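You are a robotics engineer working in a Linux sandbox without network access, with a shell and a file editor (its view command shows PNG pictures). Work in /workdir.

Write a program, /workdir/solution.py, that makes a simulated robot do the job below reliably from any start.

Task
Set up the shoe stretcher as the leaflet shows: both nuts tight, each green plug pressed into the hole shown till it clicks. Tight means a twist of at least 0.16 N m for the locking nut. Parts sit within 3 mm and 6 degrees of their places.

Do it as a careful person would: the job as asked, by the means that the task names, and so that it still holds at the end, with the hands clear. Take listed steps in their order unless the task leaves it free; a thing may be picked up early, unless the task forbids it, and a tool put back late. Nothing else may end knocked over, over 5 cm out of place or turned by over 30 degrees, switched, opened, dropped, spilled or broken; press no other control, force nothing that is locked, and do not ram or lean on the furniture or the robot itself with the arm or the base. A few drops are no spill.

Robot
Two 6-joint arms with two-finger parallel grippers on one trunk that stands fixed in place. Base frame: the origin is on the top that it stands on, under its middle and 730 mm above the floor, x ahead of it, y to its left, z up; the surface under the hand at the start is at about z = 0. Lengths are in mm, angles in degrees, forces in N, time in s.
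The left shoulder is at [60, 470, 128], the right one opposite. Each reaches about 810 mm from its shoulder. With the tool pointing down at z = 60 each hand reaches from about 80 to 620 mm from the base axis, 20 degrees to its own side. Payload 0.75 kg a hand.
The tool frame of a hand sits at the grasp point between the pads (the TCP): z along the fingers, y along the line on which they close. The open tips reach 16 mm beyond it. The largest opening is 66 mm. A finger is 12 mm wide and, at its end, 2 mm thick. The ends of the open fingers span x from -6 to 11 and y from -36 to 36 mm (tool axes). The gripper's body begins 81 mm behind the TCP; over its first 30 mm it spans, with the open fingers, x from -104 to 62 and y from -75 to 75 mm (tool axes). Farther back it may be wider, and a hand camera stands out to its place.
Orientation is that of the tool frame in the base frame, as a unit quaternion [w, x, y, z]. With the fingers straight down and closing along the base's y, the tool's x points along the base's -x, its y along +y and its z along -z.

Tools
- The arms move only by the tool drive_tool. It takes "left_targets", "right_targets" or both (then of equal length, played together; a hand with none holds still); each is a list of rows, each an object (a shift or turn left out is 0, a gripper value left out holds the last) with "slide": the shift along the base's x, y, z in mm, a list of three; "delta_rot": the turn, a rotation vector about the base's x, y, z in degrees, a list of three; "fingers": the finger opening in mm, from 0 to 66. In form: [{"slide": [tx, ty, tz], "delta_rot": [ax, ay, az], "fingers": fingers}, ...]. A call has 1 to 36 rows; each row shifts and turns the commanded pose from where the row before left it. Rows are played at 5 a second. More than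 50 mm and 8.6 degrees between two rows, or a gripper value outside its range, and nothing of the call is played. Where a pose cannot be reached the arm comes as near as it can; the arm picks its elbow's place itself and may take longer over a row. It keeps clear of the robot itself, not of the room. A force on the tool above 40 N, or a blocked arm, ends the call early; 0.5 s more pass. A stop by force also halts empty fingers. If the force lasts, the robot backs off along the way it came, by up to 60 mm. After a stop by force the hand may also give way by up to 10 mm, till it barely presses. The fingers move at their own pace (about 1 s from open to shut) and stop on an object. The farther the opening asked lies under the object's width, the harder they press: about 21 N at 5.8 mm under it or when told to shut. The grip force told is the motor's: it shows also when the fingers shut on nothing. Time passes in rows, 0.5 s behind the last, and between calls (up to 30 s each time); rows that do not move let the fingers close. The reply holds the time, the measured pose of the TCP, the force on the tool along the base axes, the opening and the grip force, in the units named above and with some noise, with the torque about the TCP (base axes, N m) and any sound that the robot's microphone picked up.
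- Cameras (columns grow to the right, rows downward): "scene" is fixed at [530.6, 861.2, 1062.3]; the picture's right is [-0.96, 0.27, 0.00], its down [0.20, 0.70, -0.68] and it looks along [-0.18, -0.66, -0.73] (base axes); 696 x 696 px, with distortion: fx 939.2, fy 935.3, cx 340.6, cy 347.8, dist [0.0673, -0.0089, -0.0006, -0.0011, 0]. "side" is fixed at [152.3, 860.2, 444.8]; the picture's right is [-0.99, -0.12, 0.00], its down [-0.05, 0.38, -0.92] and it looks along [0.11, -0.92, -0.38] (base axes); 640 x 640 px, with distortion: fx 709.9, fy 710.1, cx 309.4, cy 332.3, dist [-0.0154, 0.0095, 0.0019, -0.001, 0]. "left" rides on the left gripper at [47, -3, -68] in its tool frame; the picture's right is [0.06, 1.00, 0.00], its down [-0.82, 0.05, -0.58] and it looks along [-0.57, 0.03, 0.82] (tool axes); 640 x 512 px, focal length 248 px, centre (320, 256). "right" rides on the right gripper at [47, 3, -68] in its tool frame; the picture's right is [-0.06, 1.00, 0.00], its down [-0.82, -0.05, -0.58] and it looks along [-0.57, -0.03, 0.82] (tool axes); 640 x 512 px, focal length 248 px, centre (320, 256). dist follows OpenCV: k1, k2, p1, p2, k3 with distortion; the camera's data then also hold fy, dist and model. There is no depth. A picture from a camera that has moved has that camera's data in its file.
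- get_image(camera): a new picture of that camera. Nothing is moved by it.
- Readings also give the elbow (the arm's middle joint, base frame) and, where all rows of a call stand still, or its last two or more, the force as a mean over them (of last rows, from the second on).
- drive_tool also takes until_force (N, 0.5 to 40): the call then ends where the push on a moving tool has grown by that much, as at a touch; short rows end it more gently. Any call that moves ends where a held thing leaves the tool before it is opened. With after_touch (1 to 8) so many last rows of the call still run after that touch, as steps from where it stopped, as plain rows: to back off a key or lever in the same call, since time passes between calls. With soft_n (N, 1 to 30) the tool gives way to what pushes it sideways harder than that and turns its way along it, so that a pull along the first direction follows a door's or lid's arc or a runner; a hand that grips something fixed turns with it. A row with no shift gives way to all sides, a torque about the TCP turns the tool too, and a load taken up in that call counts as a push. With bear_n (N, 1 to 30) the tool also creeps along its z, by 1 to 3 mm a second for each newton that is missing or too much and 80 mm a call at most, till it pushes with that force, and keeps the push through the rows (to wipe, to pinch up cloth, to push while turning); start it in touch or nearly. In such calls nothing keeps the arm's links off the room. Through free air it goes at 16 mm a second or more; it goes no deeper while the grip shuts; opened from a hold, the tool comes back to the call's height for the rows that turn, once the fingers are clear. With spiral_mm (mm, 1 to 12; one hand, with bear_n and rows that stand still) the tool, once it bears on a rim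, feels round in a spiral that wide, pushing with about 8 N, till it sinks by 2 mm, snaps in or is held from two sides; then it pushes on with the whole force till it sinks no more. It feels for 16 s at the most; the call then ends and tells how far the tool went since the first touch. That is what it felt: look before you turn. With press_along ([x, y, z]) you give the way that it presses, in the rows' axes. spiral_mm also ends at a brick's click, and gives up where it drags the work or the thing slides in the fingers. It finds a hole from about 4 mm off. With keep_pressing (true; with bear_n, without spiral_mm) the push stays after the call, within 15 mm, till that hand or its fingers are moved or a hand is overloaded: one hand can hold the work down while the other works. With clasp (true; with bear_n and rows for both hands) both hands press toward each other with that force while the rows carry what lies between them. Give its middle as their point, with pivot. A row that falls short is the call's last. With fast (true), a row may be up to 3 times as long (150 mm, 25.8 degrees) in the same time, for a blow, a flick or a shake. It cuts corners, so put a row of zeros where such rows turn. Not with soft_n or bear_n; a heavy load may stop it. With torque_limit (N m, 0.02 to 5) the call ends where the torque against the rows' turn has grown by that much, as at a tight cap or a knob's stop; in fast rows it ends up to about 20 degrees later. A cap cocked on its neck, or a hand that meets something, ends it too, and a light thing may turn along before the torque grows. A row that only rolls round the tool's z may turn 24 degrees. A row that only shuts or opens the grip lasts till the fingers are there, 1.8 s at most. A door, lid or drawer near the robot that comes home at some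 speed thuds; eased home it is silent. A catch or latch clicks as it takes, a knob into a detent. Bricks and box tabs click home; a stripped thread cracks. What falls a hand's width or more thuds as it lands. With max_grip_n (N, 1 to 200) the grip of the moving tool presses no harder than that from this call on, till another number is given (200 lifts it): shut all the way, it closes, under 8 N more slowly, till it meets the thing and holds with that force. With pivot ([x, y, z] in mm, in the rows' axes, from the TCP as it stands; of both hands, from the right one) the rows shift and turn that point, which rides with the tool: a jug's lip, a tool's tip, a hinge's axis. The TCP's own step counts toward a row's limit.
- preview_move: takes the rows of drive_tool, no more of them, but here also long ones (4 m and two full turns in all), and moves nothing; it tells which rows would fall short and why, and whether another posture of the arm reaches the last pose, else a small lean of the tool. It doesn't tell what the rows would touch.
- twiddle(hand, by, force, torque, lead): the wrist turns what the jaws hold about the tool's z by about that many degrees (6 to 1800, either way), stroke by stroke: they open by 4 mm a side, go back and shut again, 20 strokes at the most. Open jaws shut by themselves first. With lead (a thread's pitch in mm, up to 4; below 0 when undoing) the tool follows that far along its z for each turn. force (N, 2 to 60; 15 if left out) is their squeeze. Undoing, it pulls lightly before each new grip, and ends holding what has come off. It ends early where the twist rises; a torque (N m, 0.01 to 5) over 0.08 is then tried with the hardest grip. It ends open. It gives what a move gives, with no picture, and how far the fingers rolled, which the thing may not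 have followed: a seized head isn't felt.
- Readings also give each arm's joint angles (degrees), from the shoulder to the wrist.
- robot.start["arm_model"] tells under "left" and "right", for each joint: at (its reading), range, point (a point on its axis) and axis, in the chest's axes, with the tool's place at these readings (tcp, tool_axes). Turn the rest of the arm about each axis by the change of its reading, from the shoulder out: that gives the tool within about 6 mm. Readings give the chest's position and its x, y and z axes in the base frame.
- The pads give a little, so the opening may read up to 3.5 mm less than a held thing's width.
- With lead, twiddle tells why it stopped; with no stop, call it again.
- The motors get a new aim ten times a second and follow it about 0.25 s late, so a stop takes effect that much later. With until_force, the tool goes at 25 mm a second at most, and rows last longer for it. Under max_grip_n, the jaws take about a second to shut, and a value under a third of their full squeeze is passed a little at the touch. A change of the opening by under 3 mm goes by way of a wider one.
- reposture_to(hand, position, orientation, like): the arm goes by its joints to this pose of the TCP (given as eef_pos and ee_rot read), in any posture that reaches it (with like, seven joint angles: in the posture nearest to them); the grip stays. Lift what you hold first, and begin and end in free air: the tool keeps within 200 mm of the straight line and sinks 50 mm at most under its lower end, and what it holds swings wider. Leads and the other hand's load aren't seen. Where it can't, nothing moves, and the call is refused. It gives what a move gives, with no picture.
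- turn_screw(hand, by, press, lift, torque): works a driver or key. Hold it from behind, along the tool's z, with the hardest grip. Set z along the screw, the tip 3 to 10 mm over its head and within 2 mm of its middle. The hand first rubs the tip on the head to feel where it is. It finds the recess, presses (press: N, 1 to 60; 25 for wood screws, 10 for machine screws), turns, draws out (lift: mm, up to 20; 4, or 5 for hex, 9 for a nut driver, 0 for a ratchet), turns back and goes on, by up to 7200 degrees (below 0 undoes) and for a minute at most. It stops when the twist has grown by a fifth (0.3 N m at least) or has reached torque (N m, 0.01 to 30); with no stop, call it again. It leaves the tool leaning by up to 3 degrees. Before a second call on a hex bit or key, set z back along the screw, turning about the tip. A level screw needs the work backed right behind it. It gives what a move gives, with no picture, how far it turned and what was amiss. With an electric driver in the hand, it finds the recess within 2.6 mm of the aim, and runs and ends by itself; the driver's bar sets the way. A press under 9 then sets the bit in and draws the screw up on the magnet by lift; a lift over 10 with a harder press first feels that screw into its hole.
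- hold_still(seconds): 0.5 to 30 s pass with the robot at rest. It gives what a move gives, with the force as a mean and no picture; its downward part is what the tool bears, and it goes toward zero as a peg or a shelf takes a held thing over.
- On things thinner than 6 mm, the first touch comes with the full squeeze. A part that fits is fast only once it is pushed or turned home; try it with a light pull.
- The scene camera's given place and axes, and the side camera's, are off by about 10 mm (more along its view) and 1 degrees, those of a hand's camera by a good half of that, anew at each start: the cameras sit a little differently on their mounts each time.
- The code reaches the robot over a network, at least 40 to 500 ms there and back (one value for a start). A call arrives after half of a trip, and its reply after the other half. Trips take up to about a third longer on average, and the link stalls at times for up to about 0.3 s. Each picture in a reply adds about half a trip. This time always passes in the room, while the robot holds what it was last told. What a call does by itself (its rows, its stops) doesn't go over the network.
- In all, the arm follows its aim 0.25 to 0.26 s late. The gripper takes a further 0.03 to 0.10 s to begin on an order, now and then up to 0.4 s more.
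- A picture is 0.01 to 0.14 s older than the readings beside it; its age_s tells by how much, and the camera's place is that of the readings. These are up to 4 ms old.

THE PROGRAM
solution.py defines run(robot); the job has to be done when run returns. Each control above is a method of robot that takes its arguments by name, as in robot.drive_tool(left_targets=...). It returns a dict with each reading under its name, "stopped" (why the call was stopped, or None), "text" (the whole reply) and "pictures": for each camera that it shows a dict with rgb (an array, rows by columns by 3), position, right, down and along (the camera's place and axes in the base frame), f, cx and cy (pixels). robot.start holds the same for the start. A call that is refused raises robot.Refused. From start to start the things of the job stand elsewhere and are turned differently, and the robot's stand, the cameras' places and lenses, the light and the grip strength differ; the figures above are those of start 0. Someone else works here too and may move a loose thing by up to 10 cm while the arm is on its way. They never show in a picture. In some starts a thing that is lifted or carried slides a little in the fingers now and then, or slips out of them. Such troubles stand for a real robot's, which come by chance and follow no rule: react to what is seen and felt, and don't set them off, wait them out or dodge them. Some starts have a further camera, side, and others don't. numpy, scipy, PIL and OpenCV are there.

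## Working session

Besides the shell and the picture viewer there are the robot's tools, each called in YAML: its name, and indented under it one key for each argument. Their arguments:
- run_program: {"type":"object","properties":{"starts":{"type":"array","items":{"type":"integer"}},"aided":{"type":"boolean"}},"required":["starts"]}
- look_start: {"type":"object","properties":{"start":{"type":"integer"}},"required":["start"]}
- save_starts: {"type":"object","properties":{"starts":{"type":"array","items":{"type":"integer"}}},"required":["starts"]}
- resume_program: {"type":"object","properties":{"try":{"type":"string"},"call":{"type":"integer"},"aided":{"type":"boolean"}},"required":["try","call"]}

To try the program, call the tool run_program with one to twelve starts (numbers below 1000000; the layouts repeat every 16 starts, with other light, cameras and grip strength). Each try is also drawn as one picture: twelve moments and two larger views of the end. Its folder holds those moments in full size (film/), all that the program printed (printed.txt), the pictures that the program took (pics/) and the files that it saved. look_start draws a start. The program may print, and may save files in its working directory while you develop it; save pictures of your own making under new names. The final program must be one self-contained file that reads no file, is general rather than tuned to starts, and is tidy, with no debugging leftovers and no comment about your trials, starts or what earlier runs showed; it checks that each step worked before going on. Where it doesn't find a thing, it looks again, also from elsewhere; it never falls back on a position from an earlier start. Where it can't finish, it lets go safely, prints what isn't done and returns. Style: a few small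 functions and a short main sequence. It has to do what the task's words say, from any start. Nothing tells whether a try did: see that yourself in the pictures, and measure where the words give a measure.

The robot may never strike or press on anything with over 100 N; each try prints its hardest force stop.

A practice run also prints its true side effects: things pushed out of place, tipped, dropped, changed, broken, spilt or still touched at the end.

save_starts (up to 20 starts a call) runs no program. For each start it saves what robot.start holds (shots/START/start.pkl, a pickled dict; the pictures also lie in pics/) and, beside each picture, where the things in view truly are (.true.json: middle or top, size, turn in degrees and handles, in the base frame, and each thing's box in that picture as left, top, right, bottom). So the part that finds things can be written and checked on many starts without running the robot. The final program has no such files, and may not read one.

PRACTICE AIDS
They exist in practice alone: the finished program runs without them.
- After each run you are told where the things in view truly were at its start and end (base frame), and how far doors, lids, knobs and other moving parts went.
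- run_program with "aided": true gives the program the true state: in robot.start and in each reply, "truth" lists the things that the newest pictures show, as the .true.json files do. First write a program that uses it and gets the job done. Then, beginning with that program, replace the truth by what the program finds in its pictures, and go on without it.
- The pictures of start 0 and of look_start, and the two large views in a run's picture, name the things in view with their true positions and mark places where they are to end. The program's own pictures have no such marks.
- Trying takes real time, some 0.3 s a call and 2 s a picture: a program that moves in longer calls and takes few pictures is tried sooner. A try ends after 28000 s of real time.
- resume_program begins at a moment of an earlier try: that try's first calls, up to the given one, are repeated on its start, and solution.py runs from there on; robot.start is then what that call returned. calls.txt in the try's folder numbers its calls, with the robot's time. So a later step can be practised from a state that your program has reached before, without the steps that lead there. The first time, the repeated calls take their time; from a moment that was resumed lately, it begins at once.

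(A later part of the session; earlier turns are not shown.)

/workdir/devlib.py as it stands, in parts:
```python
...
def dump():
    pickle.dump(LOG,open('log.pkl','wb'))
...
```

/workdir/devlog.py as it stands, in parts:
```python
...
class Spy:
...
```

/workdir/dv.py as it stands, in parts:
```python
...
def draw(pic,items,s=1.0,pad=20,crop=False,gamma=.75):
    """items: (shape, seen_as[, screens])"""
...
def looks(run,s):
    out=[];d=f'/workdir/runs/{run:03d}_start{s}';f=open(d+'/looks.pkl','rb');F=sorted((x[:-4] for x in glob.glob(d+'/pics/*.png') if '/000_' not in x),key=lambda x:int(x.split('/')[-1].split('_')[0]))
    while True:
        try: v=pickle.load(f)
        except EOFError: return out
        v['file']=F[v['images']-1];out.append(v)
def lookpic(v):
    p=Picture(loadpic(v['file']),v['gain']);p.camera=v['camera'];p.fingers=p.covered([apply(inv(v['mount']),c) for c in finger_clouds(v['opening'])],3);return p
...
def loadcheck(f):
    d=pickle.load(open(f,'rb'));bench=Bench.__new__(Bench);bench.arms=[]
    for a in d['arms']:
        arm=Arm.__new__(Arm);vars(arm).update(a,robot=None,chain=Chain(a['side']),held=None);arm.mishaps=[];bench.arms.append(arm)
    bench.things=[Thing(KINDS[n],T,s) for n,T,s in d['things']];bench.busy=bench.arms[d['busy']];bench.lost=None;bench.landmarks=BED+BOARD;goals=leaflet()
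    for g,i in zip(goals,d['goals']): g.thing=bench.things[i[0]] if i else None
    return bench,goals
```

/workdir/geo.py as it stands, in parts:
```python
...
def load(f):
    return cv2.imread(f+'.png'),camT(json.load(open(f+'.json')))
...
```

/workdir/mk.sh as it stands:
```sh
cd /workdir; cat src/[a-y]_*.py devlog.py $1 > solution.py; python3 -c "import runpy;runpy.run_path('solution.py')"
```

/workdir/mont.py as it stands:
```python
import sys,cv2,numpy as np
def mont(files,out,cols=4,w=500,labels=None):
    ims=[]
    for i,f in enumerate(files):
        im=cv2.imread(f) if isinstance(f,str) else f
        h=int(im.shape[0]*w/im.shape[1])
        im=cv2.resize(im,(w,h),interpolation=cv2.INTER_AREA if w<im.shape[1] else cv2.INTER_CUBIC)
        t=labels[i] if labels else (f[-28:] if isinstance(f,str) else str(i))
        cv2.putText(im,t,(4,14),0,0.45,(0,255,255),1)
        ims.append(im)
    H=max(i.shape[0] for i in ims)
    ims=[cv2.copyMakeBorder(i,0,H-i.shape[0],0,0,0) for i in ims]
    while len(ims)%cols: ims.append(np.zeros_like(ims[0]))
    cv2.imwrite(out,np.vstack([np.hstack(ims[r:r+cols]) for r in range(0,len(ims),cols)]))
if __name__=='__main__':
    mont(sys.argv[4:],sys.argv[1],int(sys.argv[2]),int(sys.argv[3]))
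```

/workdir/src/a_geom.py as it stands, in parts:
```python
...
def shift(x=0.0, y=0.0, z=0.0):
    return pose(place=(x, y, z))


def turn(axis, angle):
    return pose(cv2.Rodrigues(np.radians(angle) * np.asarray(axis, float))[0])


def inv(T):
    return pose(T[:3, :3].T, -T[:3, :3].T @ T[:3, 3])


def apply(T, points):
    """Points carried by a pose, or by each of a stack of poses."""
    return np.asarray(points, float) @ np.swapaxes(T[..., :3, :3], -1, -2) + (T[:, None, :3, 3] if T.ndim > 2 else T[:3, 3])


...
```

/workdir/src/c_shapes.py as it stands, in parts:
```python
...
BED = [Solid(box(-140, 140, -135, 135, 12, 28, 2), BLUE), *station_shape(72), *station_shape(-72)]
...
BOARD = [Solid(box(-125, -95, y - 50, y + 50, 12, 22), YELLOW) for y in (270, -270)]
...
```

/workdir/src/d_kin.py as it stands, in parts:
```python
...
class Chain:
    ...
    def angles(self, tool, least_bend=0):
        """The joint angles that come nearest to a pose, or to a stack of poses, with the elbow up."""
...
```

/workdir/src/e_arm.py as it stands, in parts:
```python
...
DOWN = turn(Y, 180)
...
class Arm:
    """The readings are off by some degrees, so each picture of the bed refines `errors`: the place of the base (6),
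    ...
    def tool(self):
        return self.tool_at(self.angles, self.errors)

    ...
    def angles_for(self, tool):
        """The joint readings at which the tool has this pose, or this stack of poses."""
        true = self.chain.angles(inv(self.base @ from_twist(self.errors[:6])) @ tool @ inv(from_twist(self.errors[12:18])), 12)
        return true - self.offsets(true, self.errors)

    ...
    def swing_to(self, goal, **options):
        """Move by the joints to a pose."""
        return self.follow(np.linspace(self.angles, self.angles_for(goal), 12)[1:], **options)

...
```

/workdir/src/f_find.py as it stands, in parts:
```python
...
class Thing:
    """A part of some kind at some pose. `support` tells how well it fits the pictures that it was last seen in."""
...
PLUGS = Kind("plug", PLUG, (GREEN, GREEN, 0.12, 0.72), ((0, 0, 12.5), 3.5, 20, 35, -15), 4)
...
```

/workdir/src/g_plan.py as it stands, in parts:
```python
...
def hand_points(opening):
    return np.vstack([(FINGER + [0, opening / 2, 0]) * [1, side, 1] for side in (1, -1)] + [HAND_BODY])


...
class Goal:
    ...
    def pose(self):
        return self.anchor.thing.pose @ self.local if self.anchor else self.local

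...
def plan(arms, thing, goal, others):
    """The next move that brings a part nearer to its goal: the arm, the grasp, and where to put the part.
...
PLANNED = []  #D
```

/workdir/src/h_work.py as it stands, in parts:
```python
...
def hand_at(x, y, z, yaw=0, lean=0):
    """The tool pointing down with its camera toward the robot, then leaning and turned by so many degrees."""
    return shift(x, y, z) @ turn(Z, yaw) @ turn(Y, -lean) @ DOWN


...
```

```bash
cd /workdir; cat > dl.sh <<'E'
#!/bin/sh
# dl.sh run from to : detailed log between two patterns
sed -n "/$2/,/$3/p" runs/$1/log.txt | grep -v "look#.*sup 0.[6-9]\|look#.*sup 1\|CHECK\|final\|spun\|steady" | cut -c1-${4:-150} | awk '/lower/{n++; l=$0; next} {if(n){print l, "(" n ")"; n=0} print}'
E
sh dl.sh 021_start55 "move t455" "move t574"; echo; sh dl.sh 021_start51 "GOAL short dark" "move t955"; sh dl.sh 021_start51 "move t757" "GOAL" 190
```

```text
  move t455 locking nut left [  2.8   1.5   1.3 -15. ] [-167.  243.   10.] -> [95. 72. 87.] tilt 21
    #46 locking nut sup 0.65 at [-164.3  242.5    0.9] t22 d [-1.3 -1.3  0.4] | true [ 0.3 -0.3  1.7] t22 y100
    #47 locking nut sup 0.63 at [-164.5  242.3    1.2] t22 d [-0.2 -0.2  0.3] | true [ 0.5 -0.1  1.4] t22 y100
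    at [-0.5  0.7 -0.7  0.3  0.1  0.2]
    shut [-0.9  0.7 -0.9  0.2  0.3  0. ] open 28.5 grip 33.5 F [-1.9  2.8  3.8]
    #48 held sup 0.65 d [-1.1  0.   0.5 -0.3 -0.4  0.2] off [ 1.1 -0.  29.4 -0.3 -0.9 -0.2] | true [-1.   1.   0.6] t1 y-139
    #49 held sup 0.66 d [-0.4  0.1  0.5 -0.3 -0.6  0.1] off [-0.3  0.2 14.4  0.1 -0.5 -0. ] | true [-0.6  1.8  0.6] t1 y-139
      lower [-0.  -0.4  5.8  0.9 -0.4 -0.1] F 13.6 (8)
    peck (0, 0) gap 5.8 open 28.5 grip 33.6 F [ 3.5 -4.6 13.6]
    #50 held sup 0.67 d [ 0.   0.1 -0.1 -0.3 -0.1  0.1] off [-1.2  2.8 12.5  2.1  0.  -0.3] | true [-0.8  1.5  0.6] t3 y-139
    #51 held sup 0.68 d [-0.4  0.1  0.4 -0.1 -0.3  0.1] off [ 0.3  0.1 13.9 -0.5 -0.4  0.3] | true [-1.3  1.8  1.1] t1 y-138
      lower [ 0.  -0.4  5.5  0.4 -0.  -0.2] F 14.6 (12)
    peck (0, 0) gap 5.5 open 28.5 grip 33.1 F [-3.5  3.1 14.6]
    #52 held sup 0.66 d [-0.1  0.   0.  -0.  -0.5  0. ] off [-1.3  2.4  6.3  1.4  0.7 -0.4] | true [-0.8  1.8  0.7] t4 y-139
  TROUBLE the locking nut does not go in
    #53 held sup 0.66 d [-0.2  0.   0.2  0.1  0.1 -0. ] off [ 0.4 -1.2 24.8 -0.4  0.4 -0.4] | true [-0.5  4.2  2.2] t2 y-169
    #54 held sup 0.69 d [ 0.   0.   0.  -0.   0.1  0.1] off [ 0.4  0.3  7.7  0.  -0.1 -0.3] | true [-1.4  4.7  2.3] t2 y-168
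      lower [-0.4  1.2 -2.2  0.6  0.2 -0.1] F 1.9 (5)
    peck (0, 0) gap -2.2 open 28.5 grip 32.7 F [-1.4  8.2  1.9]
    #55 locking nut sup 0.67 at [-220.4  -33.1   -2.3] t1 d [-0.5  3.2 -2.3] | true [-0.5  2.9  2.3] t0 y-168
    #58 locking nut sup 0.78 at [-220.8  -29.6   -0.4] t0 d [-0.3  3.2  1.9] | true [-0.2 -0.4  0.4] t0 y-168
  move t574 locking nut left [  2.1   0.9   1.2 -15. ] [-221.  -30.   10.] -> [95. 72. 87.] tilt 0

GOAL short dark toe block True t833
      relocate 0.02 65
      look#85 right sup 0.00 n 0 [-0.   0.3  0.3  0.  -0.   0. ] moving 0.17
    #86 plug sup 0.86 at [ 109.6 -499.8    8.8] t90 d [ 0.5  0.8 -5.7] | true [1.4 0.1 1.2] t90
  move t855 plug right [ 13.9   2.4   3.7 -52.5] [ 107. -486.    9.] -> [-206.  -34.    0.] tilt 90
    #87 plug sup 0.91 at [ 109.1 -503.6    8.1] t91 d [-0.5 -3.8 -1. ] | true [1.9 3.9 2.1] t90
      look#88 right sup 0.03 n 36 [ 0.   0.1  0.   0.  -0.  -0. ] moving 0.37
    #88 plug sup 0.91 at [ 109.3 -503.2    8.4] t93 d [ 0.1  0.4 -0.1] | true [1.8 3.5 2.1] t90
    at [-0.1  0.  -0.5 -0.3  0.  -0. ]
    shut [ 0.4 -0.2 -0.5 -0.1 -0.1 -0. ] open 18.4 grip 33.3 F [-3.6  0.2  2.9]
    #89 held sup 0.81 d [-1.  -0.  -0.8 -0.   0.1  0. ] off [-0.1 -1.9 22.1 -0.5  0.6  0.5] | true [-3.  -0.2 -0. ] t2
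    #90 held sup 0.87 d [ 0.9  0.  -1.1  0.1  1.8 -0.1] off [-1.6 -1.1  8.  -1.2  1.3  0.2] | true [-1.7  0.9 -0.9] t3
      lower [ 0.2  0.9  1.1 -2.  -0.2  0. ] F 13.6 (15)
    peck (0, 0) gap 1.1 open 18.4 grip 32.5 F [-0.1 -2.4 13.6]
    #91 plug sup 0.00 at [-205.4  -33.1    2.7] t1 d [0.9 1.  2.7] | true [-8.8  8.  -4.6] t45
  TROUBLE the plug is not where it was
  survey 0 [('plug', 25.0, -263.0, 26.0, 1.02), ('plug', 153.0, 344.0, 25.0, 1.03), ('plug', -94.0, 209.0, 27.0, 1.04), ('plug', -215.0, -25.0, 14.0, 
    #96 plug sup 1.04 at [  25.  -262.7   11.1] t0 d [ 0.1  0.4 -1. ] | true [ 0.  -0.3  1. ] t0
  move t955 plug right [ 0.8  0.1  0.7 -7.5] [  25. -263.   25.] -> [-33. -98.  74.] tilt 0
  move t757 plug left [ 7.4  0.8  6.7 30. ] [-216.  -23.   12.] -> [-74. -47.  66.] tilt 43
    #107 plug sup 1.04 at [-208.3  -28.8    2.5] t43 d [-0.2  0.7  0.6] | true [ 0.1 -0.9 -1.4] t45
    #108 plug sup 1.04 at [-208.   -29.4    2.7] t43 d [ 0.4 -0.5  0.2] | true [-0.3 -0.3 -1.6] t45
    at [ 0.2 -0.5  0.6 -0.1  0.3 -0.1]
    shut [ 0.6 -0.5  0.1 -0.   0.1 -0.1] open 18.8 grip 33.4 F [ 0.9 -1.5  4.2]
    #109 held sup 1.04 d [-0.2  0.   0.6  0.  -0.2  0.1] off [-2.1  0.6 29.9 -0.5  0.4  0. ] | true [ 0.1  0.1 -2. ] t3
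    #109 long dark toe block sup 1.02 at [ 10.1 -62.8  40.4] t0 d [-1.  -0.4 -0.1 -0.   0.1 -0.2] | true [ 0.9 -0.2 -0.1] t0 y-90
    #110 held sup 1.05 d [-0.1  0.   0.2  0.  -0.   0. ] off [-0.7  0.4 12.1  0.1  0.2 -0.1] | true [ 0.6  0.4 -1.3] t4
    #110 long dark toe block sup 1.02 at [ 10.  -62.9  40.3] t0 d [-0.1 -0.1 -0.1 -0.1  0.1  0. ] | true [ 1.  -0.2 -0.1] t0 y-90
      lower [-0.2 -0.   3.3  1.7 -1.5 -0.1] F 10.0 (10)
    peck (0, 0) gap 3.3 open 18.4 grip 32.7 F [ 1.3 -5.  10. ]
   [746 drive_tool t1101] left hand out of reach, approached as far as the arm can: row 1 (row 1: the arm can't take that pose from this posture; short by 0.0 mm and 3.0 degrees) | heard: sn
    #111 plug sup 1.05 at [-76.5 -47.2  68.5] t0 d [-1.6 -0.5  2.3] | true [ 0.5  0.2 -2.4] t6
    #112 long dark toe block sup 0.91 at [  8.9 -63.7  40.6] t0 d [-1.1 -0.8  0.3  0.3  0.1 -0.7] | true [ 0.8 -0.1 -0.6] t0 y-91
    #112 plug sup 1.04 at [-76.6 -47.5  68.6] t0 d [-0.2 -0.3  0.1] | true [ 0.7  0.5 -2.5] t6
      lower [ 0.7  1.  -0.7 -1.1  1.1 -0.1] F 29.7 (18)
    pressed 0 open 6.5 grip 0.0 F [-3.7 -6.8 29.7]
    #113 plug sup 1.04 at [-76.4 -47.4  68. ] t0 d [ 0.3  0.1 -0.5] | true [ 1.4  0.4 -2.9] t0
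    plug at [-0.6 -0.7  1.3]
GOAL plug True t1146
```

```bash
cd /workdir; for s in 48 50 51 52 55; do echo "== $s"; grep -B1 "plug at" runs/021_start$s/log.txt | grep -v "^--" | sed 's/.*sup [0-9.]* at//; s/ d \[[^]]*\]//' | paste - - ; grep -c snap runs/021_start$s/log.txt; done; sh dl.sh 021_start52 "move t678" "GOAL" 170; for s in 48 49 50 51 52 53 55; do grep -h "^    down" runs/021_start$s/log.txt | sed 's/open.*F/F/' | tr -s ' ' | tr '\n' ';' | cut -c1-400; echo; done
```

```text
== 48
 [-33.7 -98.4  74.7] t1 | true [ 0.9  1.4 -3.6] t0	    plug at [-0.  -0.4  1.9]
 [-76.5 -48.7  69.2] t0 | true [ 0.5  1.7 -3.1] t1	    plug at [-0.4 -0.8  2.7]
 [-75.3  98.3  62.9] t1 | true [-0.5 -0.2  0.2] t5	    plug at [-0.5  1.7 -0.9]
 [-33.4  46.4  75.3] t1 | true [ 0.5  0.6 -2.2] t3	    plug at [-0.3 -0.2  1. ]
4
== 50
 [-33.2 -97.3  77. ] t0 | true [ 1.2  0.4 -3.9] t2	    plug at [-0.5 -0.4  4.1]
 [-75.7 -47.6  69.2] t2 | true [ 0.8  0.2 -3.1] t4	    plug at [-0.4 -0.3  2.9]
 [-74.7  97.5  65.1] t0 | true [ 0.7 -0.5 -2. ] t4	    plug at [0.2 0.6 2.1]
 [-33.3  47.6  75.6] t1 | true [ 0.4 -0.5 -2.5] t1	    plug at [-0.1  0.5  1.1]
4
== 51
 [-33.5 -97.6  75.3] t1 | true [ 0.7  0.8 -3.2] t1	    plug at [-0.3 -0.4  1.8]
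 [-76.4 -47.4  68. ] t0 | true [ 1.4  0.4 -2.9] t0	    plug at [-0.6 -0.7  1.3]
 [-75.   97.6  64.1] t1 | true [ 0.2 -0.5 -2. ] t3	    plug at [ 0.2 -0.1  1.8]
 [-34.   46.6  74.8] t1 | true [ 1.   0.6 -1.7] t1	    plug at [-0.5 -0.6  0.8]
4
== 52
 [-34.5 -98.2  75.4] t1 | true [ 0.7  0.2 -2.3] t9	    plug at [-1.5 -1.3  2.3]
 [-76.1 -48.   70.4] t2 | true [ 1.2  0.8 -4.3] t5	    plug at [-0.8 -0.3  4.2]
 [-75.1  96.3  65.7] t1 | true [ 1.1  0.7 -2.6] t3	    plug at [ 0.  -0.3  1.9]
 [-34.   46.5  75.5] t0 | true [ 0.1  0.5 -2.4] t1	    plug at [-0.1 -0.2  1.3]
4
== 55
 [-33.6 -97.7  75.4] t1 | true [ 0.7  0.7 -4.3] t0	    plug at [-0.5 -0.8  2.8]
 [-75.6 -47.8  70.4] t1 | true [ 0.8  1.6 -4.3] t6	    plug at [-0.5 -0.3  4.1]
 [-75.6  97.4  63.3] t1 | true [-0.2 -0.4 -1.2] t2	    plug at [-0.1  0.2  0.2]
 [-32.4  46.9  76. ] t0 | true [ 0.5  0.  -1.9] t7	    plug at [0.9 0.4 1.9]
4
  move t678 long dark toe block right [ 0.  0.  0. -0.] [  95. -178.   37.] -> [ 10. -63.  40.] tilt 0
    #71 long dark toe block sup 1.03 at [ 165.8 -192.2   12.7] t0 d [-0.  -0.7  1.8 -0.3 -0.5 -0.2] | true [ 0.5  1.  -0.2] t0 y-86
    #72 long dark toe block sup 1.02 at [ 165.8 -192.5   12.3] t0 d [ 0.  -0.3 -0.4 -0.2  0.   0.1] | true [0.5 1.2 0.2] t0 y-86
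    at [-0.6  0.4  0.2 -0.  -0.  -0. ]
    shut [-2.  -0.9 -1.8 -0.3  0.5  0.1] open 36.1 grip 32.9 F [-4.5 -1.2  1.9]
   [525 drive_tool t804] stopped in row 6 (right hand): the held thing left the tool; the commanded pose is now the measured one
  TROUBLE stopped in row 6 (right hand): the held thing left the tool; the commanded pose is now the measured one
  survey 0 [('long dark toe block', 84.0, -179.0, 37.0, 0.95)]
  move t813 long dark toe block right [ 0.  0.  0. -0.] [  84. -179.   37.] -> [ 10. -63.  40.] tilt 1
    #75 long dark toe block sup 0.00 at [ 153.9 -191.7   10.4] t1 d [-1.4 -1.8 -0.3 -0.1  0.1 -1.2] | true [-45.8 -14.2   1. ] t0 y-86
  TROUBLE the long dark toe block is not where it was
  survey 0 [('long dark toe block', 37.0, -194.0, 37.0, 1.0)]
  move t831 long dark toe block right [ 0.  0.  0. -0.] [  37. -194.   37.] -> [ 10. -63.  40.] tilt 0
    #78 long dark toe block sup 1.04 at [ 108.4 -208.6   12.6] t0 d [ 0.4 -1.1  1.7 -0.1 -0.5 -0. ] | true [-0.1  1.8 -0.3] t0 y-86
    #79 long dark toe block sup 1.03 at [ 108.  -208.7   12.9] t0 d [-0.4 -0.2  0.3 -0.2 -0.1  0.1] | true [ 0.4  2.1 -0.4] t0 y-86
    at [ 0.3  0.1  0.5 -0.1  0.1 -0.1]
    shut [ 0.3  0.1 -0.2 -0.3 -0.   0.4] open 35.9 grip 33.0 F [-0.4 -0.4  7.1]
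    #80 held sup 0.91 d [ 3.   0.1  1.2  2.4  0.1 -0.9] off [ 0.8  1.  27.  -2.7 -0.3  0.9] | true [-1.3 -0.1 -0.6] t3 y-89
    #81 held sup 0.91 d [ 0.  -0.1  0.   0.2  0.   0. ] off [ 1.2 -0.4 14.7 -0.3 -0.2  0.1] | true [-1.1  0.4 -0.2] t0 y-90
      lower [-0.   0.3  3.4 -0.4  0.9  0.2] F 0.7 (7)
    peck (0, 0) gap 3.4 open 36.3 grip 33.7 F [-1.2 -0.1  0.7]
    down [ 0.2  0.5  0.8 -0.6  0.8  0.3] open 36.3 grip 32.8 F [-0.2 -1.1  2.6]
    #82 long dark toe block sup 1.03 at [ 11.1 -63.1  40.2] t0 d [ 1.1 -0.1  0.2  0.1 -0.3  0.4] | true [-0.8 -0.4  0.3] t0 y-90
GOAL long dark toe block True t867
 down [ 0.9 -0.3 6. 2.4 0.6 0.2] F [ 3.6 -4.1 8.1]; down [ 0.6 -0.1 3.2 -2.2 1.2 -0.1] F [1.6 1.1 7.3]; down [ 0.4 -0.6 1. 0.3 -0.2 -0.2] F [-3.1 3.4 0.9]; down [ 1. 0.1 2.7 0.6 0.8 -0.1] F [-1.6 1.4 3.9]; down [ 0.4 -0.5 0.4 -1. 0.5 -0. ] F [ 2.5 4.3 11.9]; down [ 0.1 -0.3 1.7 -1. 1.2 -0.1] F [ 0.2 -0.2 3.4];

 down [0.6 0.6 2. 0.8 2.9 0.3] F [0.9 0.3 4.7]; down [-0.2 -0.7 4.2 -1.6 2.5 -0.3] F [-2.5 -1.9 7.9]; down [0.1 0.2 1.6 0.6 0.8 0.1] F [-2. 2.9 1.2]; down [-0.2 -0. 1.3 0. 0.8 -0.1] F [-0.9 4.1 1.7]; down [ 0.8 0.1 2. -0.3 0.7 -0.1] F [-0.1 -1.1 3. ]; down [-0.7 0.5 1.5 -1.9 -1.4 0.3] F [-4.1 1.1 3.1];

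 down [-0.7 0.5 6.5 1.9 1.8 0.1] F [-4.5 2.9 7.4]; down [ 0. 0.1 7.2 -2.3 1.7 -0.2] F [-4.1 -2.6 9.3]; down [ 0.5 -0.1 1.6 0.1 0.6 0. ] F [-0.3 2.1 3.3]; down [-0.4 0.2 1.6 0.7 0. -0.1] F [ 0.9 -1.7 2.5]; down [-0.1 -1.1 -0.1 -0.5 1.2 -0.2] F [-2.5 -4.7 1.4]; down [ 0.1 0.4 1.8 -1.2 0.5 0.2] F [-1.2 -1.9 3.9];

 down [0. 0.2 1.3 0.3 2.6 0.1] F [ 8.6 -10.1 8. ]; down [ 0. -0.6 3.8 -2. 1.9 -0.3] F [2.4 0.6 5.9]; down [-0.3 0.7 0.5 0.6 0.8 -0. ] F [-4.2 6.6 -0.1]; down [ 0.1 -0.2 2.9 0.6 -0. -0.2] F [-1.2 3. 4.3]; down [ 0.3 0.4 0.8 -0.5 0.6 0.1] F [1. 0.4 3.1]; down [-0.6 -0.4 2.6 -1.2 -0.4 0.2] F [-1.8 -0.6 4.5];

 down [-0.3 -0.7 9.3 3. -0.3 0.5] F [ 0. -5.5 10.9]; down [-0.8 -0.2 4.3 -1.7 2. -0.1] F [-2.6 -2.1 5.4]; down [ 0.4 -0.4 3.5 1.6 -1.9 0. ] F [-1.7 -1.9 10.7]; down [-0. 0.2 0.3 1.5 0.7 -0.2] F [-6.3 9.3 -0.6]; down [ 0.2 0.5 0.8 -0.6 0.8 0.3] F [-0.2 -1.1 2.6]; down [ 0.1 0. 0.3 -0.6 2. 0. ] F [ 2.9 -0.6 4.6];

 down [ 0.2 -0.2 12. 2. 0.2 -0.2] F [ 2.4 -2.7 6.7]; down [-0.2 0.1 4.5 -2. 1.7 -0.3] F [ 0.3 -0.6 9.5]; down [ 0.3 -0.1 1.5 -0.1 0.7 -0. ] F [0.9 0.6 1.7]; down [0.4 0.1 1.5 0.9 0.3 0.1] F [-1.1 0.1 3. ]; down [ 0.2 -0.1 1.1 -0.5 0.5 -0.2] F [1.6 0.9 1.5]; down [ 0.6 -0.6 -1.1 -0.9 1.4 0. ] F [-0.4 -3.3 4.6];

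 down [ 0.2 -0. 9. 2.1 0.8 -0.1] F [-4.3 4.2 4.8]; down [-0.8 0.2 6.1 -2. 1.5 -0.2] F [-3.1 -1.9 8.9]; down [-0. -0.2 1. 0.9 0. 0. ] F [-2.8 3.5 2.5]; down [ 0.2 -0.1 2. 1. -0.2 -0.2] F [ 0.4 -0.8 1.5]; down [-0.5 1. 0.9 -0.7 0.2 -0.1] F [-3.1 -1.3 4.7]; down [-0.2 -0.3 0.8 -0.5 0.1 -0. ] F [0.4 0.5 2.1];
```

```bash
cd /workdir; cat > t39.py <<'E'
from dv import *
L={v['n']:v for v in looks(21,53)};L2={v['n']:v for v in looks(21,51)}
ims=[]
for v,it in ((L[92],0),(L[93],0),(L2[85],0),(L2[88],0)):
    p=lookpic(v);ims.append(draw(p,[(BED+BOARD,inv(p.camera))],0.8))
cv2.imwrite('tmp/m.png',np.vstack([np.hstack(ims[:2]),np.hstack(ims[2:])]))
E
python3 t39.py
cat > exp.py <<'E'
def run(robot):
    robot=Spy(robot);out=[]
    arm=Arm(robot,'right',-1);l=Arm(robot,'left',1)
    for a in (arm,l): a.swing_to(hand_at(300,500*a.side,260))
    rng=np.random.default_rng(0)
    for k in range(700):
        if k%2: r=rng.uniform(100,240);th=rng.uniform(0,100);p=np.array([60+r*np.cos(np.radians(th)),-470+r*np.sin(np.radians(th)),rng.uniform(10,120)])
        else: r=rng.uniform(90,220);th=rng.uniform(-80,50);p=np.array([r*np.cos(np.radians(th)),r*np.sin(np.radians(th)),rng.uniform(10,200)])
        T=shift(*p)@turn(Z,rng.uniform(0,360))@turn(Y,rng.uniform(-40,40))@DOWN
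        q=arm.chain.angles(T,12)
        if not ((q > [-150, -95, 28, -120, 22, -163]) & (q < [150, 64, 165, 120, 120, 163])).all(): continue
        qs=np.linspace(arm.aim,q,8);tools=[arm.chain.tool(x) for x in qs]
        rows=[dict(slide=list(s[:3]),delta_rot=list(s[3:])) for s in map(difference,tools,tools[1:])]
        try: t=robot.r.preview_move(right_targets=rows)['text']
        except robot.Refused as e: t='REFUSED '+str(e)
        out.append((T,q,t))
    pickle.dump(out,open('prev.pkl','wb'))
E
sh mk.sh exp.py
```

```text
(no output)
```

View /workdir/tmp/m.png

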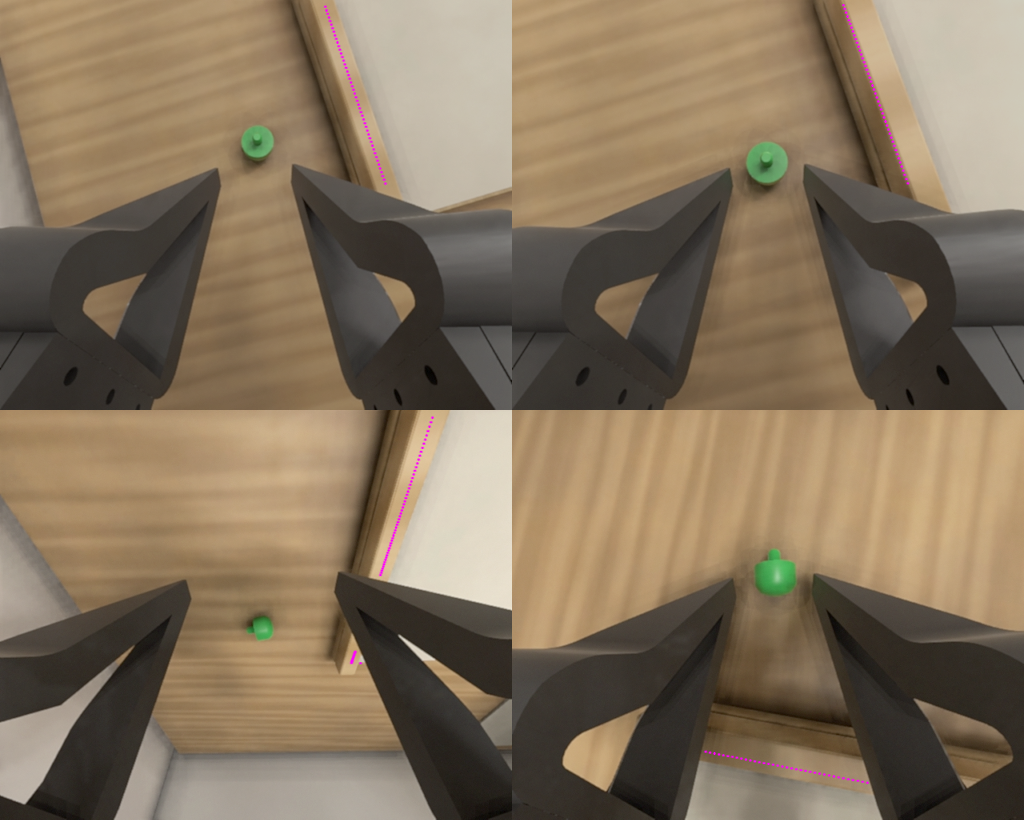

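run_program:
  starts: [49]
  aided: true

```text
start 49: the program ran to its end; ended at 253 s after 581 calls; force stops 0; side effects: none; picture: runs/022_start49/film.png
truly, at the start (base frame, mm): long pale toe block middle [380.0, 133.0, 38.0], turned -90.0 degrees; short pale toe block middle [390.0, 212.0, 38.0], turned -90.0 degrees; pale heel block middle [412.0, 300.0, 32.0], turned -90.0 degrees; long dark toe block middle [380.0, -243.0, 38.0], turned -90.0 degrees; short dark toe block middle [406.0, -321.0, 38.0], turned 88.0 degrees; dark heel block middle [412.0, -410.0, 32.0], turned -90.0 degrees; bunion plug middle [496.0, 262.0, 23.0], turned -49.0 degrees; bunion plug middle [524.0, 148.0, 12.0], turned -30.0 degrees; locking nut middle [259.0, 131.0, 20.0], turned 84.0 degrees; bunion plug middle [272.0, -235.0, 23.0], turned -123.0 degrees; bunion plug middle [131.0, -284.0, 10.0], turned -90.0 degrees; locking nut middle [279.0, -445.0, 20.0], turned -78.0 degrees; shoe stretcher bed middle [350.0, -55.0, 53.0], turned -90.0 degrees; cream work board middle [350.0, -55.0, 12.0], turned -90.0 degrees; shoe stretcher leaflet middle [630.0, -55.0, 133.0], turned -90.0 degrees
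truly, at the end (base frame, mm): long pale toe block middle [380.0, 133.0, 38.0], turned -90.0 degrees; short pale toe block middle [390.0, 212.0, 38.0], turned -90.0 degrees; pale heel block middle [412.0, 300.0, 32.0], turned -90.0 degrees; long dark toe block middle [380.0, -243.0, 38.0], turned -90.0 degrees; short dark toe block middle [406.0, -321.0, 38.0], turned 88.0 degrees; dark heel block middle [412.0, -410.0, 32.0], turned -90.0 degrees; bunion plug middle [496.0, 262.0, 23.0], turned -49.0 degrees; bunion plug middle [524.0, 148.0, 12.0], turned -30.0 degrees; locking nut middle [259.0, 131.0, 20.0], turned 84.0 degrees; bunion plug middle [272.0, -235.0, 23.0], turned -123.0 degrees; bunion plug middle [131.0, -284.0, 10.0], turned -90.0 degrees; locking nut middle [279.0, -445.0, 20.0], turned -78.0 degrees
```

```bash
cd /workdir; cat src/b_fit.py; python3 - <<'E'
import pickle,collections,re
d=pickle.load(open('/workdir/runs/022_start49/prev.pkl','rb'))
c=collections.Counter(re.sub(r'[\d.]+','#',t)[:170] for _,_,t in d)
for k,v in c.most_common(8): print(v,repr(k))
E
```

```text
# ---------------------------------------------------------------- fitting shapes to the edges in a picture

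# How a thing differs from what is around it, as weights on the six `traits` of a colour.
GREEN, BLUE, YELLOW, RED = (-0.5, 1, -0.5, 0, 0, 0), (-1, 0, 1, 0, 0, 0), (1, 0, -1, 0, 0, 0), (1, -1, 0, 0, 0, 0)
DARK, PALE, BRASS, PLAIN = (0, 0, 0, -0.1, 0, 0), (0, 0, 0, 0, 0.12, 0), (0, 0, 0, 0, 0, 0.5), (0, 0, 0, 0, 0, 0)
CONTRAST = np.array([[0.33, 0.33, 0.33], [1.2, -1.2, 0], [0.5, 0.5, -1]], np.float32)


class Solid:
    """A convex piece. It shows its silhouette and its creases that are sharper than `crease` degrees."""

    def __init__(self, points, tint=PLAIN, crease=180):
        hull = ConvexHull(points)
        face, corner = np.nonzero(hull.neighbors > np.arange(len(hull.neighbors))[:, None])
        normals = np.stack([hull.equations[face, :3], hull.equations[hull.neighbors[face, corner], :3]], 1)
        ends = hull.points[np.stack([hull.simplices[face, (corner + k) % 3] for k in (1, 2)], 1)]
        bend = (normals[:, 0] * normals[:, 1]).sum(1)
        real = bend < 0.99999
        self.ends, self.normals, self.sharp = ends[real], normals[real], bend[real] < np.cos(np.radians(crease))
        self.points, self.tint = hull.points[hull.vertices], tint
        self.planes = np.unique(hull.equations.round(4), axis=0)

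    def edges(self, eye):
        """The edges that face the eye: their ends, a direction that points out of the piece, and their tints."""
        facing = ((eye - self.ends[:, :1]) * self.normals).sum(2) > 0
        rim = facing[:, 0] != facing[:, 1]
        seen = rim | (self.sharp & facing[:, 0])
        return self.ends[seen], self.normals[seen].sum(1), np.outer(rim[seen], self.tint)


class Mark:
    """A line on a surface, seen from within `cone` degrees of `normal`. A loop has the tint on its inside."""
    planes = None

    def __init__(self, points, normal, tint=PLAIN, cone=80, inside=None):
        self.points = np.asarray(points, float)
        self.ends = np.stack([self.points[:-1], self.points[1:]], 1)
        self.outward = self.ends.mean(1) - (self.points.mean(0) if inside is None else inside)
        self.normal, self.tint, self.least = unit(np.asarray(normal, float)), tint, np.cos(np.radians(cone))

    def edges(self, eye):
        seen = unit(eye - self.ends[:, 0]) @ self.normal > self.least
        return self.ends[seen], self.outward[seen], np.tile(self.tint, (seen.sum(), 1))


def hidden(planes, eye, points, margin):
    """Which points lie in or behind a convex piece that is grown by the margin."""
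    at_eye = planes[:, :3] @ eye + planes[:, 3] - margin
    at_point = points @ planes[:, :3].T + planes[:, 3] - margin
    with np.errstate(divide="ignore", invalid="ignore"):
        crossing = at_eye / (at_eye - at_point)
    enter = np.where(at_eye > 0, np.where(at_point < 0, crossing, 9), 0).max(1)
    leave = np.where((at_eye <= 0) & (at_point > 0), crossing, 1).min(1)
    return enter < leave


class Picture:
    """A hand camera's picture. `camera` is its pose, and `fingers` marks the pixels that the fingers cover."""

    def __init__(self, data, gain=1.0):
        self.rgb = data["rgb"].astype(np.float32) * np.float32(gain)
        self.f, self.centre = data["f"], np.array([data["cx"], data["cy"]]) - 0.5
        self.size = np.array(self.rgb.shape[1::-1])
        self.fingers = np.zeros(self.rgb.shape[:2], np.uint8)
        self.camera, self.located = np.eye(4), False

    def pixels(self, points):
        """Where points that are given in the camera's frame show."""
        return points[..., :2] / np.maximum(points[..., 2:], 1.0) * self.f + self.centre

    def project(self, points):
        return self.pixels(apply(inv(self.camera), points))

    def ray(self, pixel):
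        return self.camera[:3, :3] @ unit(np.r_[(np.asarray(pixel) - self.centre) / self.f, 1])

    def at_height(self, pixel, z):
        ray = self.ray(pixel)
        return self.camera[:3, 3] + ray * (z - self.camera[2, 3]) / min(ray[2], -1e-3)

    def clear(self, pixels, border=4):
        """Which pixels lie inside the picture and off the fingers."""
        within = np.clip(pixels, border, self.size - 1 - border)
        column, row = np.moveaxis(np.rint(within).astype(int), -1, 0)
        return (within == pixels).all(-1) & (self.fingers[row, column] == 0)

    def covered(self, clouds, width):
        """Marks the pixels that convex clouds of points cover, which are given in the camera's frame, and a rim."""
        mask = np.zeros_like(self.fingers)
        for points in clouds:
            cv2.fillConvexPoly(mask, cv2.convexHull(np.clip(self.pixels(points), -9000, 9000).round().astype(np.int32)), 1)
        return cv2.dilate(mask, np.ones((2 * width + 1,) * 2, np.uint8))

    def sample(self, pixels):
        pixels = np.atleast_2d(pixels).astype(np.float32)
        grid = pixels if pixels.ndim == 3 else pixels[None]
        return cv2.remap(self.rgb, grid, None, cv2.INTER_LINEAR, borderMode=cv2.BORDER_REPLICATE).reshape(
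            pixels.shape[:-1] + (3,))


def traits(rgb):
    """A colour's shares of red, green and blue, its brightness, and how much it looks like pale wood and like brass."""
    total = rgb.sum(-1, keepdims=True) + 30
    red, yellow = np.moveaxis(-np.diff(np.log(rgb + 5), axis=-1), -1, 0)[..., None]
    pale = np.clip((yellow - 0.14) / 0.1, 0, 1) * np.clip((0.24 - red) / 0.06, 0, 1) * (red > -0.1)
    brass = np.clip((yellow - 0.55) / 0.4, 0, 1) * (red > 0) * (red < 0.7 * yellow)
    return np.concatenate([(rgb + 10) / total, np.log(total / 330), pale, brass], -1)


def outline(picture, shape, seen_as, screens=(), most=500):
    """Points on the visible edges of a shape whose pose in the camera's frame is `seen_as`.

    `screens` are pairs of a piece and its pose in the camera's frame that may stand in front.
    Returns the points, the edges' outward normals in the picture, and their tints."""
    eye = inv(seen_as)[:3, 3]
    found = [piece.edges(eye) for piece in shape]
    ends, outward, tints = (np.concatenate(part) for part in zip(*found))
    on_solid = np.repeat([piece.planes is not None for piece in shape], [len(part[0]) for part in found])
    along, sight = ends[:, 1] - ends[:, 0], ends.mean(1) - eye
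    across = np.cross(along, sight)
    length = np.linalg.norm(across, axis=1) / np.maximum((sight ** 2).sum(1), 60.0 ** 2) * picture.f
    total = np.cumsum(length)
    marks = np.arange(1.0, total[-1], 2.5) if len(total) else np.zeros(0)
    edge = np.searchsorted(total, marks)
    points = ends[edge, 1] - along[edge] * ((total[edge] - marks) / length[edge])[:, None]
    in_camera = apply(seen_as, points)
    keep = np.flatnonzero((in_camera[:, 2] > 15) & picture.clear(picture.pixels(in_camera)))
    keep = keep[::len(keep) // most + 1]
    for piece in shape:
        if piece.planes is not None:
            keep = keep[~(on_solid[edge[keep]] & hidden(piece.planes, eye, points[keep], -0.3))]
    for piece, place in screens:
        keep = keep[~hidden(piece.planes, inv(place)[:3, 3], apply(inv(place), in_camera[keep]), 1.0)]
    edge = edge[keep]
    normals = across[edge] * np.where((across[edge] * outward[edge]).sum(1) < 0, -1, 1)[:, None]
    return points[keep], unit((normals @ seen_as[:3, :3].T)[:, :2]), tints[edge]


def edge_candidates(picture, pixels, normals, tints, reach, count=4):
    """The likeliest edges within reach of each pixel along its normal: how far off they are, and their weights."""
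    step = 0.5 if reach < 8 else 1.0
    side = int(2 / step)
    offsets = np.arange(-np.ceil(reach) - 3, np.ceil(reach) + 3.1, step)
    line = pixels[:, None] + offsets[:, None] * normals[:, None]
    tangents = (normals[:, ::-1] * [1, -1])[:, None]
    colours = sum(picture.sample(line + k * tangents) for k in (-1, 0, 1)) / 3
    slope = cv2.Sobel(colours, -1, 1, 0, ksize=1) @ CONTRAST.T / (2 * step)
    slope = np.linalg.norm(cv2.GaussianBlur(slope, (3, 1), 0), axis=2)
    middle, before, after = slope[:, side:-side], slope[:, side - 1:-side - 1], slope[:, side + 1:1 - side]
    look = traits(colours)
    change = ((look[:, :-2 * side] - look[:, 2 * side:]) * tints[:, None]).sum(2)
    weight = np.clip((middle - 1.0) / (3 + 0.05 * colours[:, side:-side].mean(2)), 0, 1.5) ** 0.7
    weight *= np.where(tints.any(1)[:, None], np.clip(0.2 + change / 0.03, 0.02, 1), 0.5)
    weight *= (middle > before) & (middle >= after) & picture.clear(line[:, side:-side], 2)
    where = offsets[side:-side] + 0.5 * step * (before - after) / np.minimum(before - 2 * middle + after, -1e-6)
    best = np.argsort(-weight, 1)[:, :count]
    return np.take_along_axis(where, best, 1), np.take_along_axis(weight, best, 1)


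class Sight:
    """One shape in one picture; its pose in the camera's frame is `before @ correction @ after`."""

    def __init__(self, picture, shape, before, after=np.eye(4), screens=(), most=500):
        self.picture, self.shape, self.before, self.after = picture, shape, before, after
        self.screens, self.most = screens, most

    def measure(self, correction, reach):
        seen_as = self.before @ correction @ self.after
        points, self.normals, tints = outline(self.picture, self.shape, seen_as, self.screens, self.most)
        self.points, self.pixels = apply(self.after, points), self.picture.pixels(apply(seen_as, points))
        self.tinted = tints.any(1)
        if len(points):
            self.offsets, self.weights = edge_candidates(self.picture, self.pixels, self.normals, tints, reach)
        return len(points)

    def equations(self, correction, spread):
        """Each edge point's slope, gap to the edges near it, and weight."""
        T = self.before @ correction
        points = apply(T, self.points)
        gaps = self.offsets - ((self.picture.pixels(points) - self.pixels) * self.normals).sum(1)[:, None]
        weights = self.weights * np.exp(-0.5 * (gaps / spread) ** 2)
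        total = weights.sum(1)
        depth = np.maximum(points[:, 2:], 1.0)
        slope = np.c_[self.normals, -(self.normals * points[:, :2] / depth).sum(1)] * self.picture.f / depth
        slope = slope @ T[:3, :3]
        slope = np.c_[slope, np.radians(np.cross(self.points, slope))]
        return slope, (weights * gaps).sum(1) / (total + 1e-9), total / (total + 0.25)


def spread_of(*sigmas):
    return np.diag(np.square(np.array(sigmas, float)))


class Fit:
    """The correction that best lays the sights on their pictures' edges, given its expected covariance.

    `support` is the share of edge points that found an edge, and `certainty` the inverse covariance."""

    def __init__(self, sights, covariance, reaches):
        self.correction, self.support, self.count = np.eye(4), 0.0, 0
        self.certainty = np.zeros((6, 6))
        prior = np.linalg.inv(covariance)
        for reach in reaches:
            live = [sight for sight in sights if sight.measure(self.correction, reach)]
            if not live:
                self.support, self.count = 0.0, 0
                return
            for spread in np.maximum(reach * np.array([0.6, 0.45, 0.33, 0.25, 0.18, 0.13]), 0.7):
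                parts = [sight.equations(self.correction, spread) for sight in live]
                slope, gap, weight = (np.concatenate(part) for part in zip(*parts))
                weighted = slope.T * weight / (4 * spread ** 2)
                self.certainty = weighted @ slope
                step = np.linalg.solve(self.certainty + prior, weighted @ gap - prior @ twist_of(self.correction))
                self.correction = self.correction @ from_twist(step)
            self.support, self.count = weight.mean() / 0.8, len(weight)


468 'every row is in reach'
52 "right hand would fall short: row # (row #: the arm would meet the robot's body; short by # mm and # degrees; no clear posture reaches the last pose from here; it does wit"
32 "right hand would fall short: row # (row #: the arm would meet the robot's body; short by # mm and # degrees; no clear posture reaches the last pose from here)"
21 "right hand would fall short: row #, # (row #: the arm would meet the robot's body; short by # mm and # degrees; no clear posture reaches the last pose from here)"
2 "right hand would fall short: row #, #, # (row #: the arm would meet the robot's body; short by # mm and # degrees; no clear posture reaches the last pose from here)"
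2 "right hand would fall short: row # (row #: the arm would meet the robot's body; short by # mm and # degrees; another posture of the arm reaches the last pose)"
```

```bash
cd /workdir; cat > t40.py <<'E'
from dv import *
d=pickle.load(open('/workdir/runs/022_start49/prev.pkl','rb'))
T=np.array([x[0] for x in d]);bad=np.array(['short' in x[2] for x in d]);P=apply(T,hand_points(66))
foot=np.linalg.norm(T[:,:2,3]-[60,-470],axis=1)<250
for name,sel,c in (('foot',foot,(60,-470)),('pole',~foot,(0,0))):
    best=[]
    for dx in range(-40,41,10):
      for dy in range(-30,31,10):
        for top in (60,100,130,170,200,240,300,900):
            r=np.where(P[sel][...,2]<top,np.linalg.norm(P[sel][...,:2]-c-[dx,dy],axis=-1),999).min(1)
            R=r[bad[sel]].max() if bad[sel].any() else 0
            best.append(((r[~bad[sel]]<R).sum(),dx,dy,top,round(R)))
    print(name,sel.sum(),bad[sel].sum(),sorted(best)[:5],[b for b in sorted(best) if b[1:3]==(0,0)][:4])
    for top in (170,240,900):
        r=np.where(P[sel][...,2]<top,np.linalg.norm(P[sel][...,:2]-c,axis=-1),999).min(1)
        print(top,[(R,int((r[bad[sel]]>R).sum()),int((r[~bad[sel]]<R).sum())) for R in (30,50,70,85,100,115,130)])
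E
python3 t40.py
```

```text
foot 293 94 [(np.int64(39), 0, -10, 130, 111), (np.int64(39), 10, -10, 130, 107), (np.int64(39), 20, 0, 130, 96), (np.int64(40), -10, -20, 130, 125), (np.int64(40), 0, -20, 130, 120)] [(np.int64(49), 0, 0, 130, 111), (np.int64(54), 0, 0, 240, 104), (np.int64(56), 0, 0, 300, 104), (np.int64(56), 0, 0, 900, 104)]
170 [(30, 83, 0), (50, 61, 3), (70, 33, 15), (85, 12, 24), (100, 2, 48), (115, 0, 64), (130, 0, 95)]
240 [(30, 83, 1), (50, 60, 7), (70, 30, 18), (85, 9, 30), (100, 2, 50), (115, 0, 72), (130, 0, 105)]
900 [(30, 83, 2), (50, 60, 11), (70, 30, 19), (85, 9, 33), (100, 2, 53), (115, 0, 78), (130, 0, 107)]
pole 284 15 [(np.int64(24), -40, 10, 200, 66), (np.int64(24), -30, 10, 200, 59), (np.int64(27), -20, 10, 200, 54), (np.int64(28), -30, 20, 200, 63), (np.int64(29), -10, 10, 200, 47)] [(np.int64(37), 0, 0, 200, 42), (np.int64(50), 0, 0, 240, 42), (np.int64(59), 0, 0, 300, 42), (np.int64(66), 0, 0, 900, 42)]
170 [(30, 4, 7), (50, 1, 37), (70, 1, 74), (85, 0, 105), (100, 0, 130), (115, 0, 156), (130, 0, 189)]
240 [(30, 2, 29), (50, 0, 68), (70, 0, 113), (85, 0, 148), (100, 0, 176), (115, 0, 210), (130, 0, 235)]
900 [(30, 2, 38), (50, 0, 82), (70, 0, 125), (85, 0, 164), (100, 0, 189), (115, 0, 223), (130, 0, 242)]
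```

```bash
cd /workdir; cat > t41.py <<'E'
from dv import *
import re
L=looks(21,53);b,g=loadcheck(sorted(glob.glob('runs/021_start53/check*.pkl'),key=lambda x:int(x.split('check')[1][:-4]))[-1])
arm=b.arms[1]
for v in L[88:]:
    P=apply(inv(v['bed'] and np.eye(4) if False else np.eye(4))@v['bed']@v['tool'],hand_points(35))
    print(v['n'],v['call'],v['hand'],P[:,1].min().round(),(v['bed']@v['tool'])[:3,3].round(),v['angles'].round())
t=Thing(PLUGS,shift(78.4,-474.9,21.8)@turn(Y,180));m=plan(b.arms,t,g[8],[x for x in b.things if np.linalg.norm(x.middle-t.middle)>30])
for back in (0,45):
    T=L[-1]['bed']@t.pose@m[1]@shift(z=-back);print(PLANNED,apply(T,hand_points(35))[:,1].min(),apply(T,[(0,0,-200)]),arm.angles_for(t.pose@m[1]@shift(z=-back)))
E
python3 t41.py | tail -22; sed -n '735,748p' runs/021_start53/calls.txt | tr '\n' ';'; ls runs/021_start53/film; python3 - <<'E'
import cv2
im=cv2.imread('/workdir/runs/021_start53/film/10_1241s.png');print(im.shape)
E
```

```text
95 724 right -607.0 [ 438. -527.  228.] [  -8.    5.   83.   -1.   93. -162.]
96 727 right -651.0 [ 439. -588.   76.] [ -16.   14.  102.   -1.   66. -121.]
97 731 right -591.0 [ 374. -510.   77.] [ -6.   0. 120.  -1.  61.  10.]
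98 735 right -575.0 [ 473. -487.   76.] [ -2.  17.  97.  -1.  67. 134.]
99 755 right -651.0 [ 437. -589.   67.] [ -16.   14.  103.   -2.   64. -120.]
100 759 right -590.0 [ 372. -510.   65.] [ -6.   1. 122.  -2.  58.  10.]
101 763 right -577.0 [ 475. -488.   68.] [ -2.  18.  98.  -1.  66. 134.]
102 767 right -631.0 [ 466. -540.   54.] [-10.  44.  64.   1. 111.   1.]
103 770 right -620.0 [ 449. -528.   25.] [-10.  43.  72.   1. 104.   1.]
104 774 right -608.0 [ 409. -533.  230.] [ -9.  -0.  90.  -2.  92. -13.]
105 776 right -607.0 [ 437. -527.  227.] [  -8.    5.   84.   -1.   93. -162.]
106 779 right -649.0 [ 440. -586.   78.] [ -16.   14.  101.   -1.   66. -120.]
107 783 right -592.0 [ 373. -511.   78.] [ -7.   0. 120.  -1.  61.   9.]
108 787 right -577.0 [ 474. -489.   78.] [ -2.  17.  97.  -1.  67. 134.]
109 797 right -649.0 [ 440. -587.   66.] [ -16.   15.  103.   -1.   64. -120.]
110 801 right -587.0 [ 375. -507.   66.] [ -6.   1. 121.  -1.  59.  11.]
111 805 right -576.0 [ 474. -487.   66.] [ -2.  17.  98.  -1.  65. 134.]
112 834 right -652.0 [ 440. -589.   67.] [ -16.   15.  103.   -1.   64. -120.]
113 838 right -591.0 [ 373. -510.   67.] [ -6.   1. 121.  -1.  59.  10.]
114 842 right -578.0 [ 474. -488.   67.] [ -2.  18.  98.  -1.  66. 134.]
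[np.float64(26.81603359457947), np.float64(3.4514801769272117), np.float64(2.9174635220022758), np.float64(135.0)] -690.7653154118144 [[ 323.75 -633.55  162.25]] [ -30.64   14.72  128.53   65.86   49.23 -131.94]
[np.float64(26.81603359457947), np.float64(3.4514801769272117), np.float64(2.9174635220022758), np.float64(135.0)] -713.2653154118144 [[ 301.25 -656.05  194.07]] [ -36.38    8.73  128.72   58.59   55.09 -127.4 ]
735 1147.0 s get_image;736 1155.3 s drive_tool;737 1162.9 s drive_tool;738 1164.2 s drive_tool;739 1165.2 s reposture_to;740 1166.8 s drive_tool;741 1167.8 s reposture_to;742 1169.2 s drive_tool;743 1171.2 s drive_tool;744 1172.2 s reposture_to;745 1173.6 s drive_tool;746 1174.6 s reposture_to;747 1176.0 s drive_tool;748 1177.3 s drive_tool;00_0s.png
01_43s.png
02_117s.png
03_162s.png
04_226s.png
05_321s.png
06_503s.png
07_696s.png
08_860s.png
09_1008s.png
10_1241s.png
11_1397s.png
(400, 640, 3)
```

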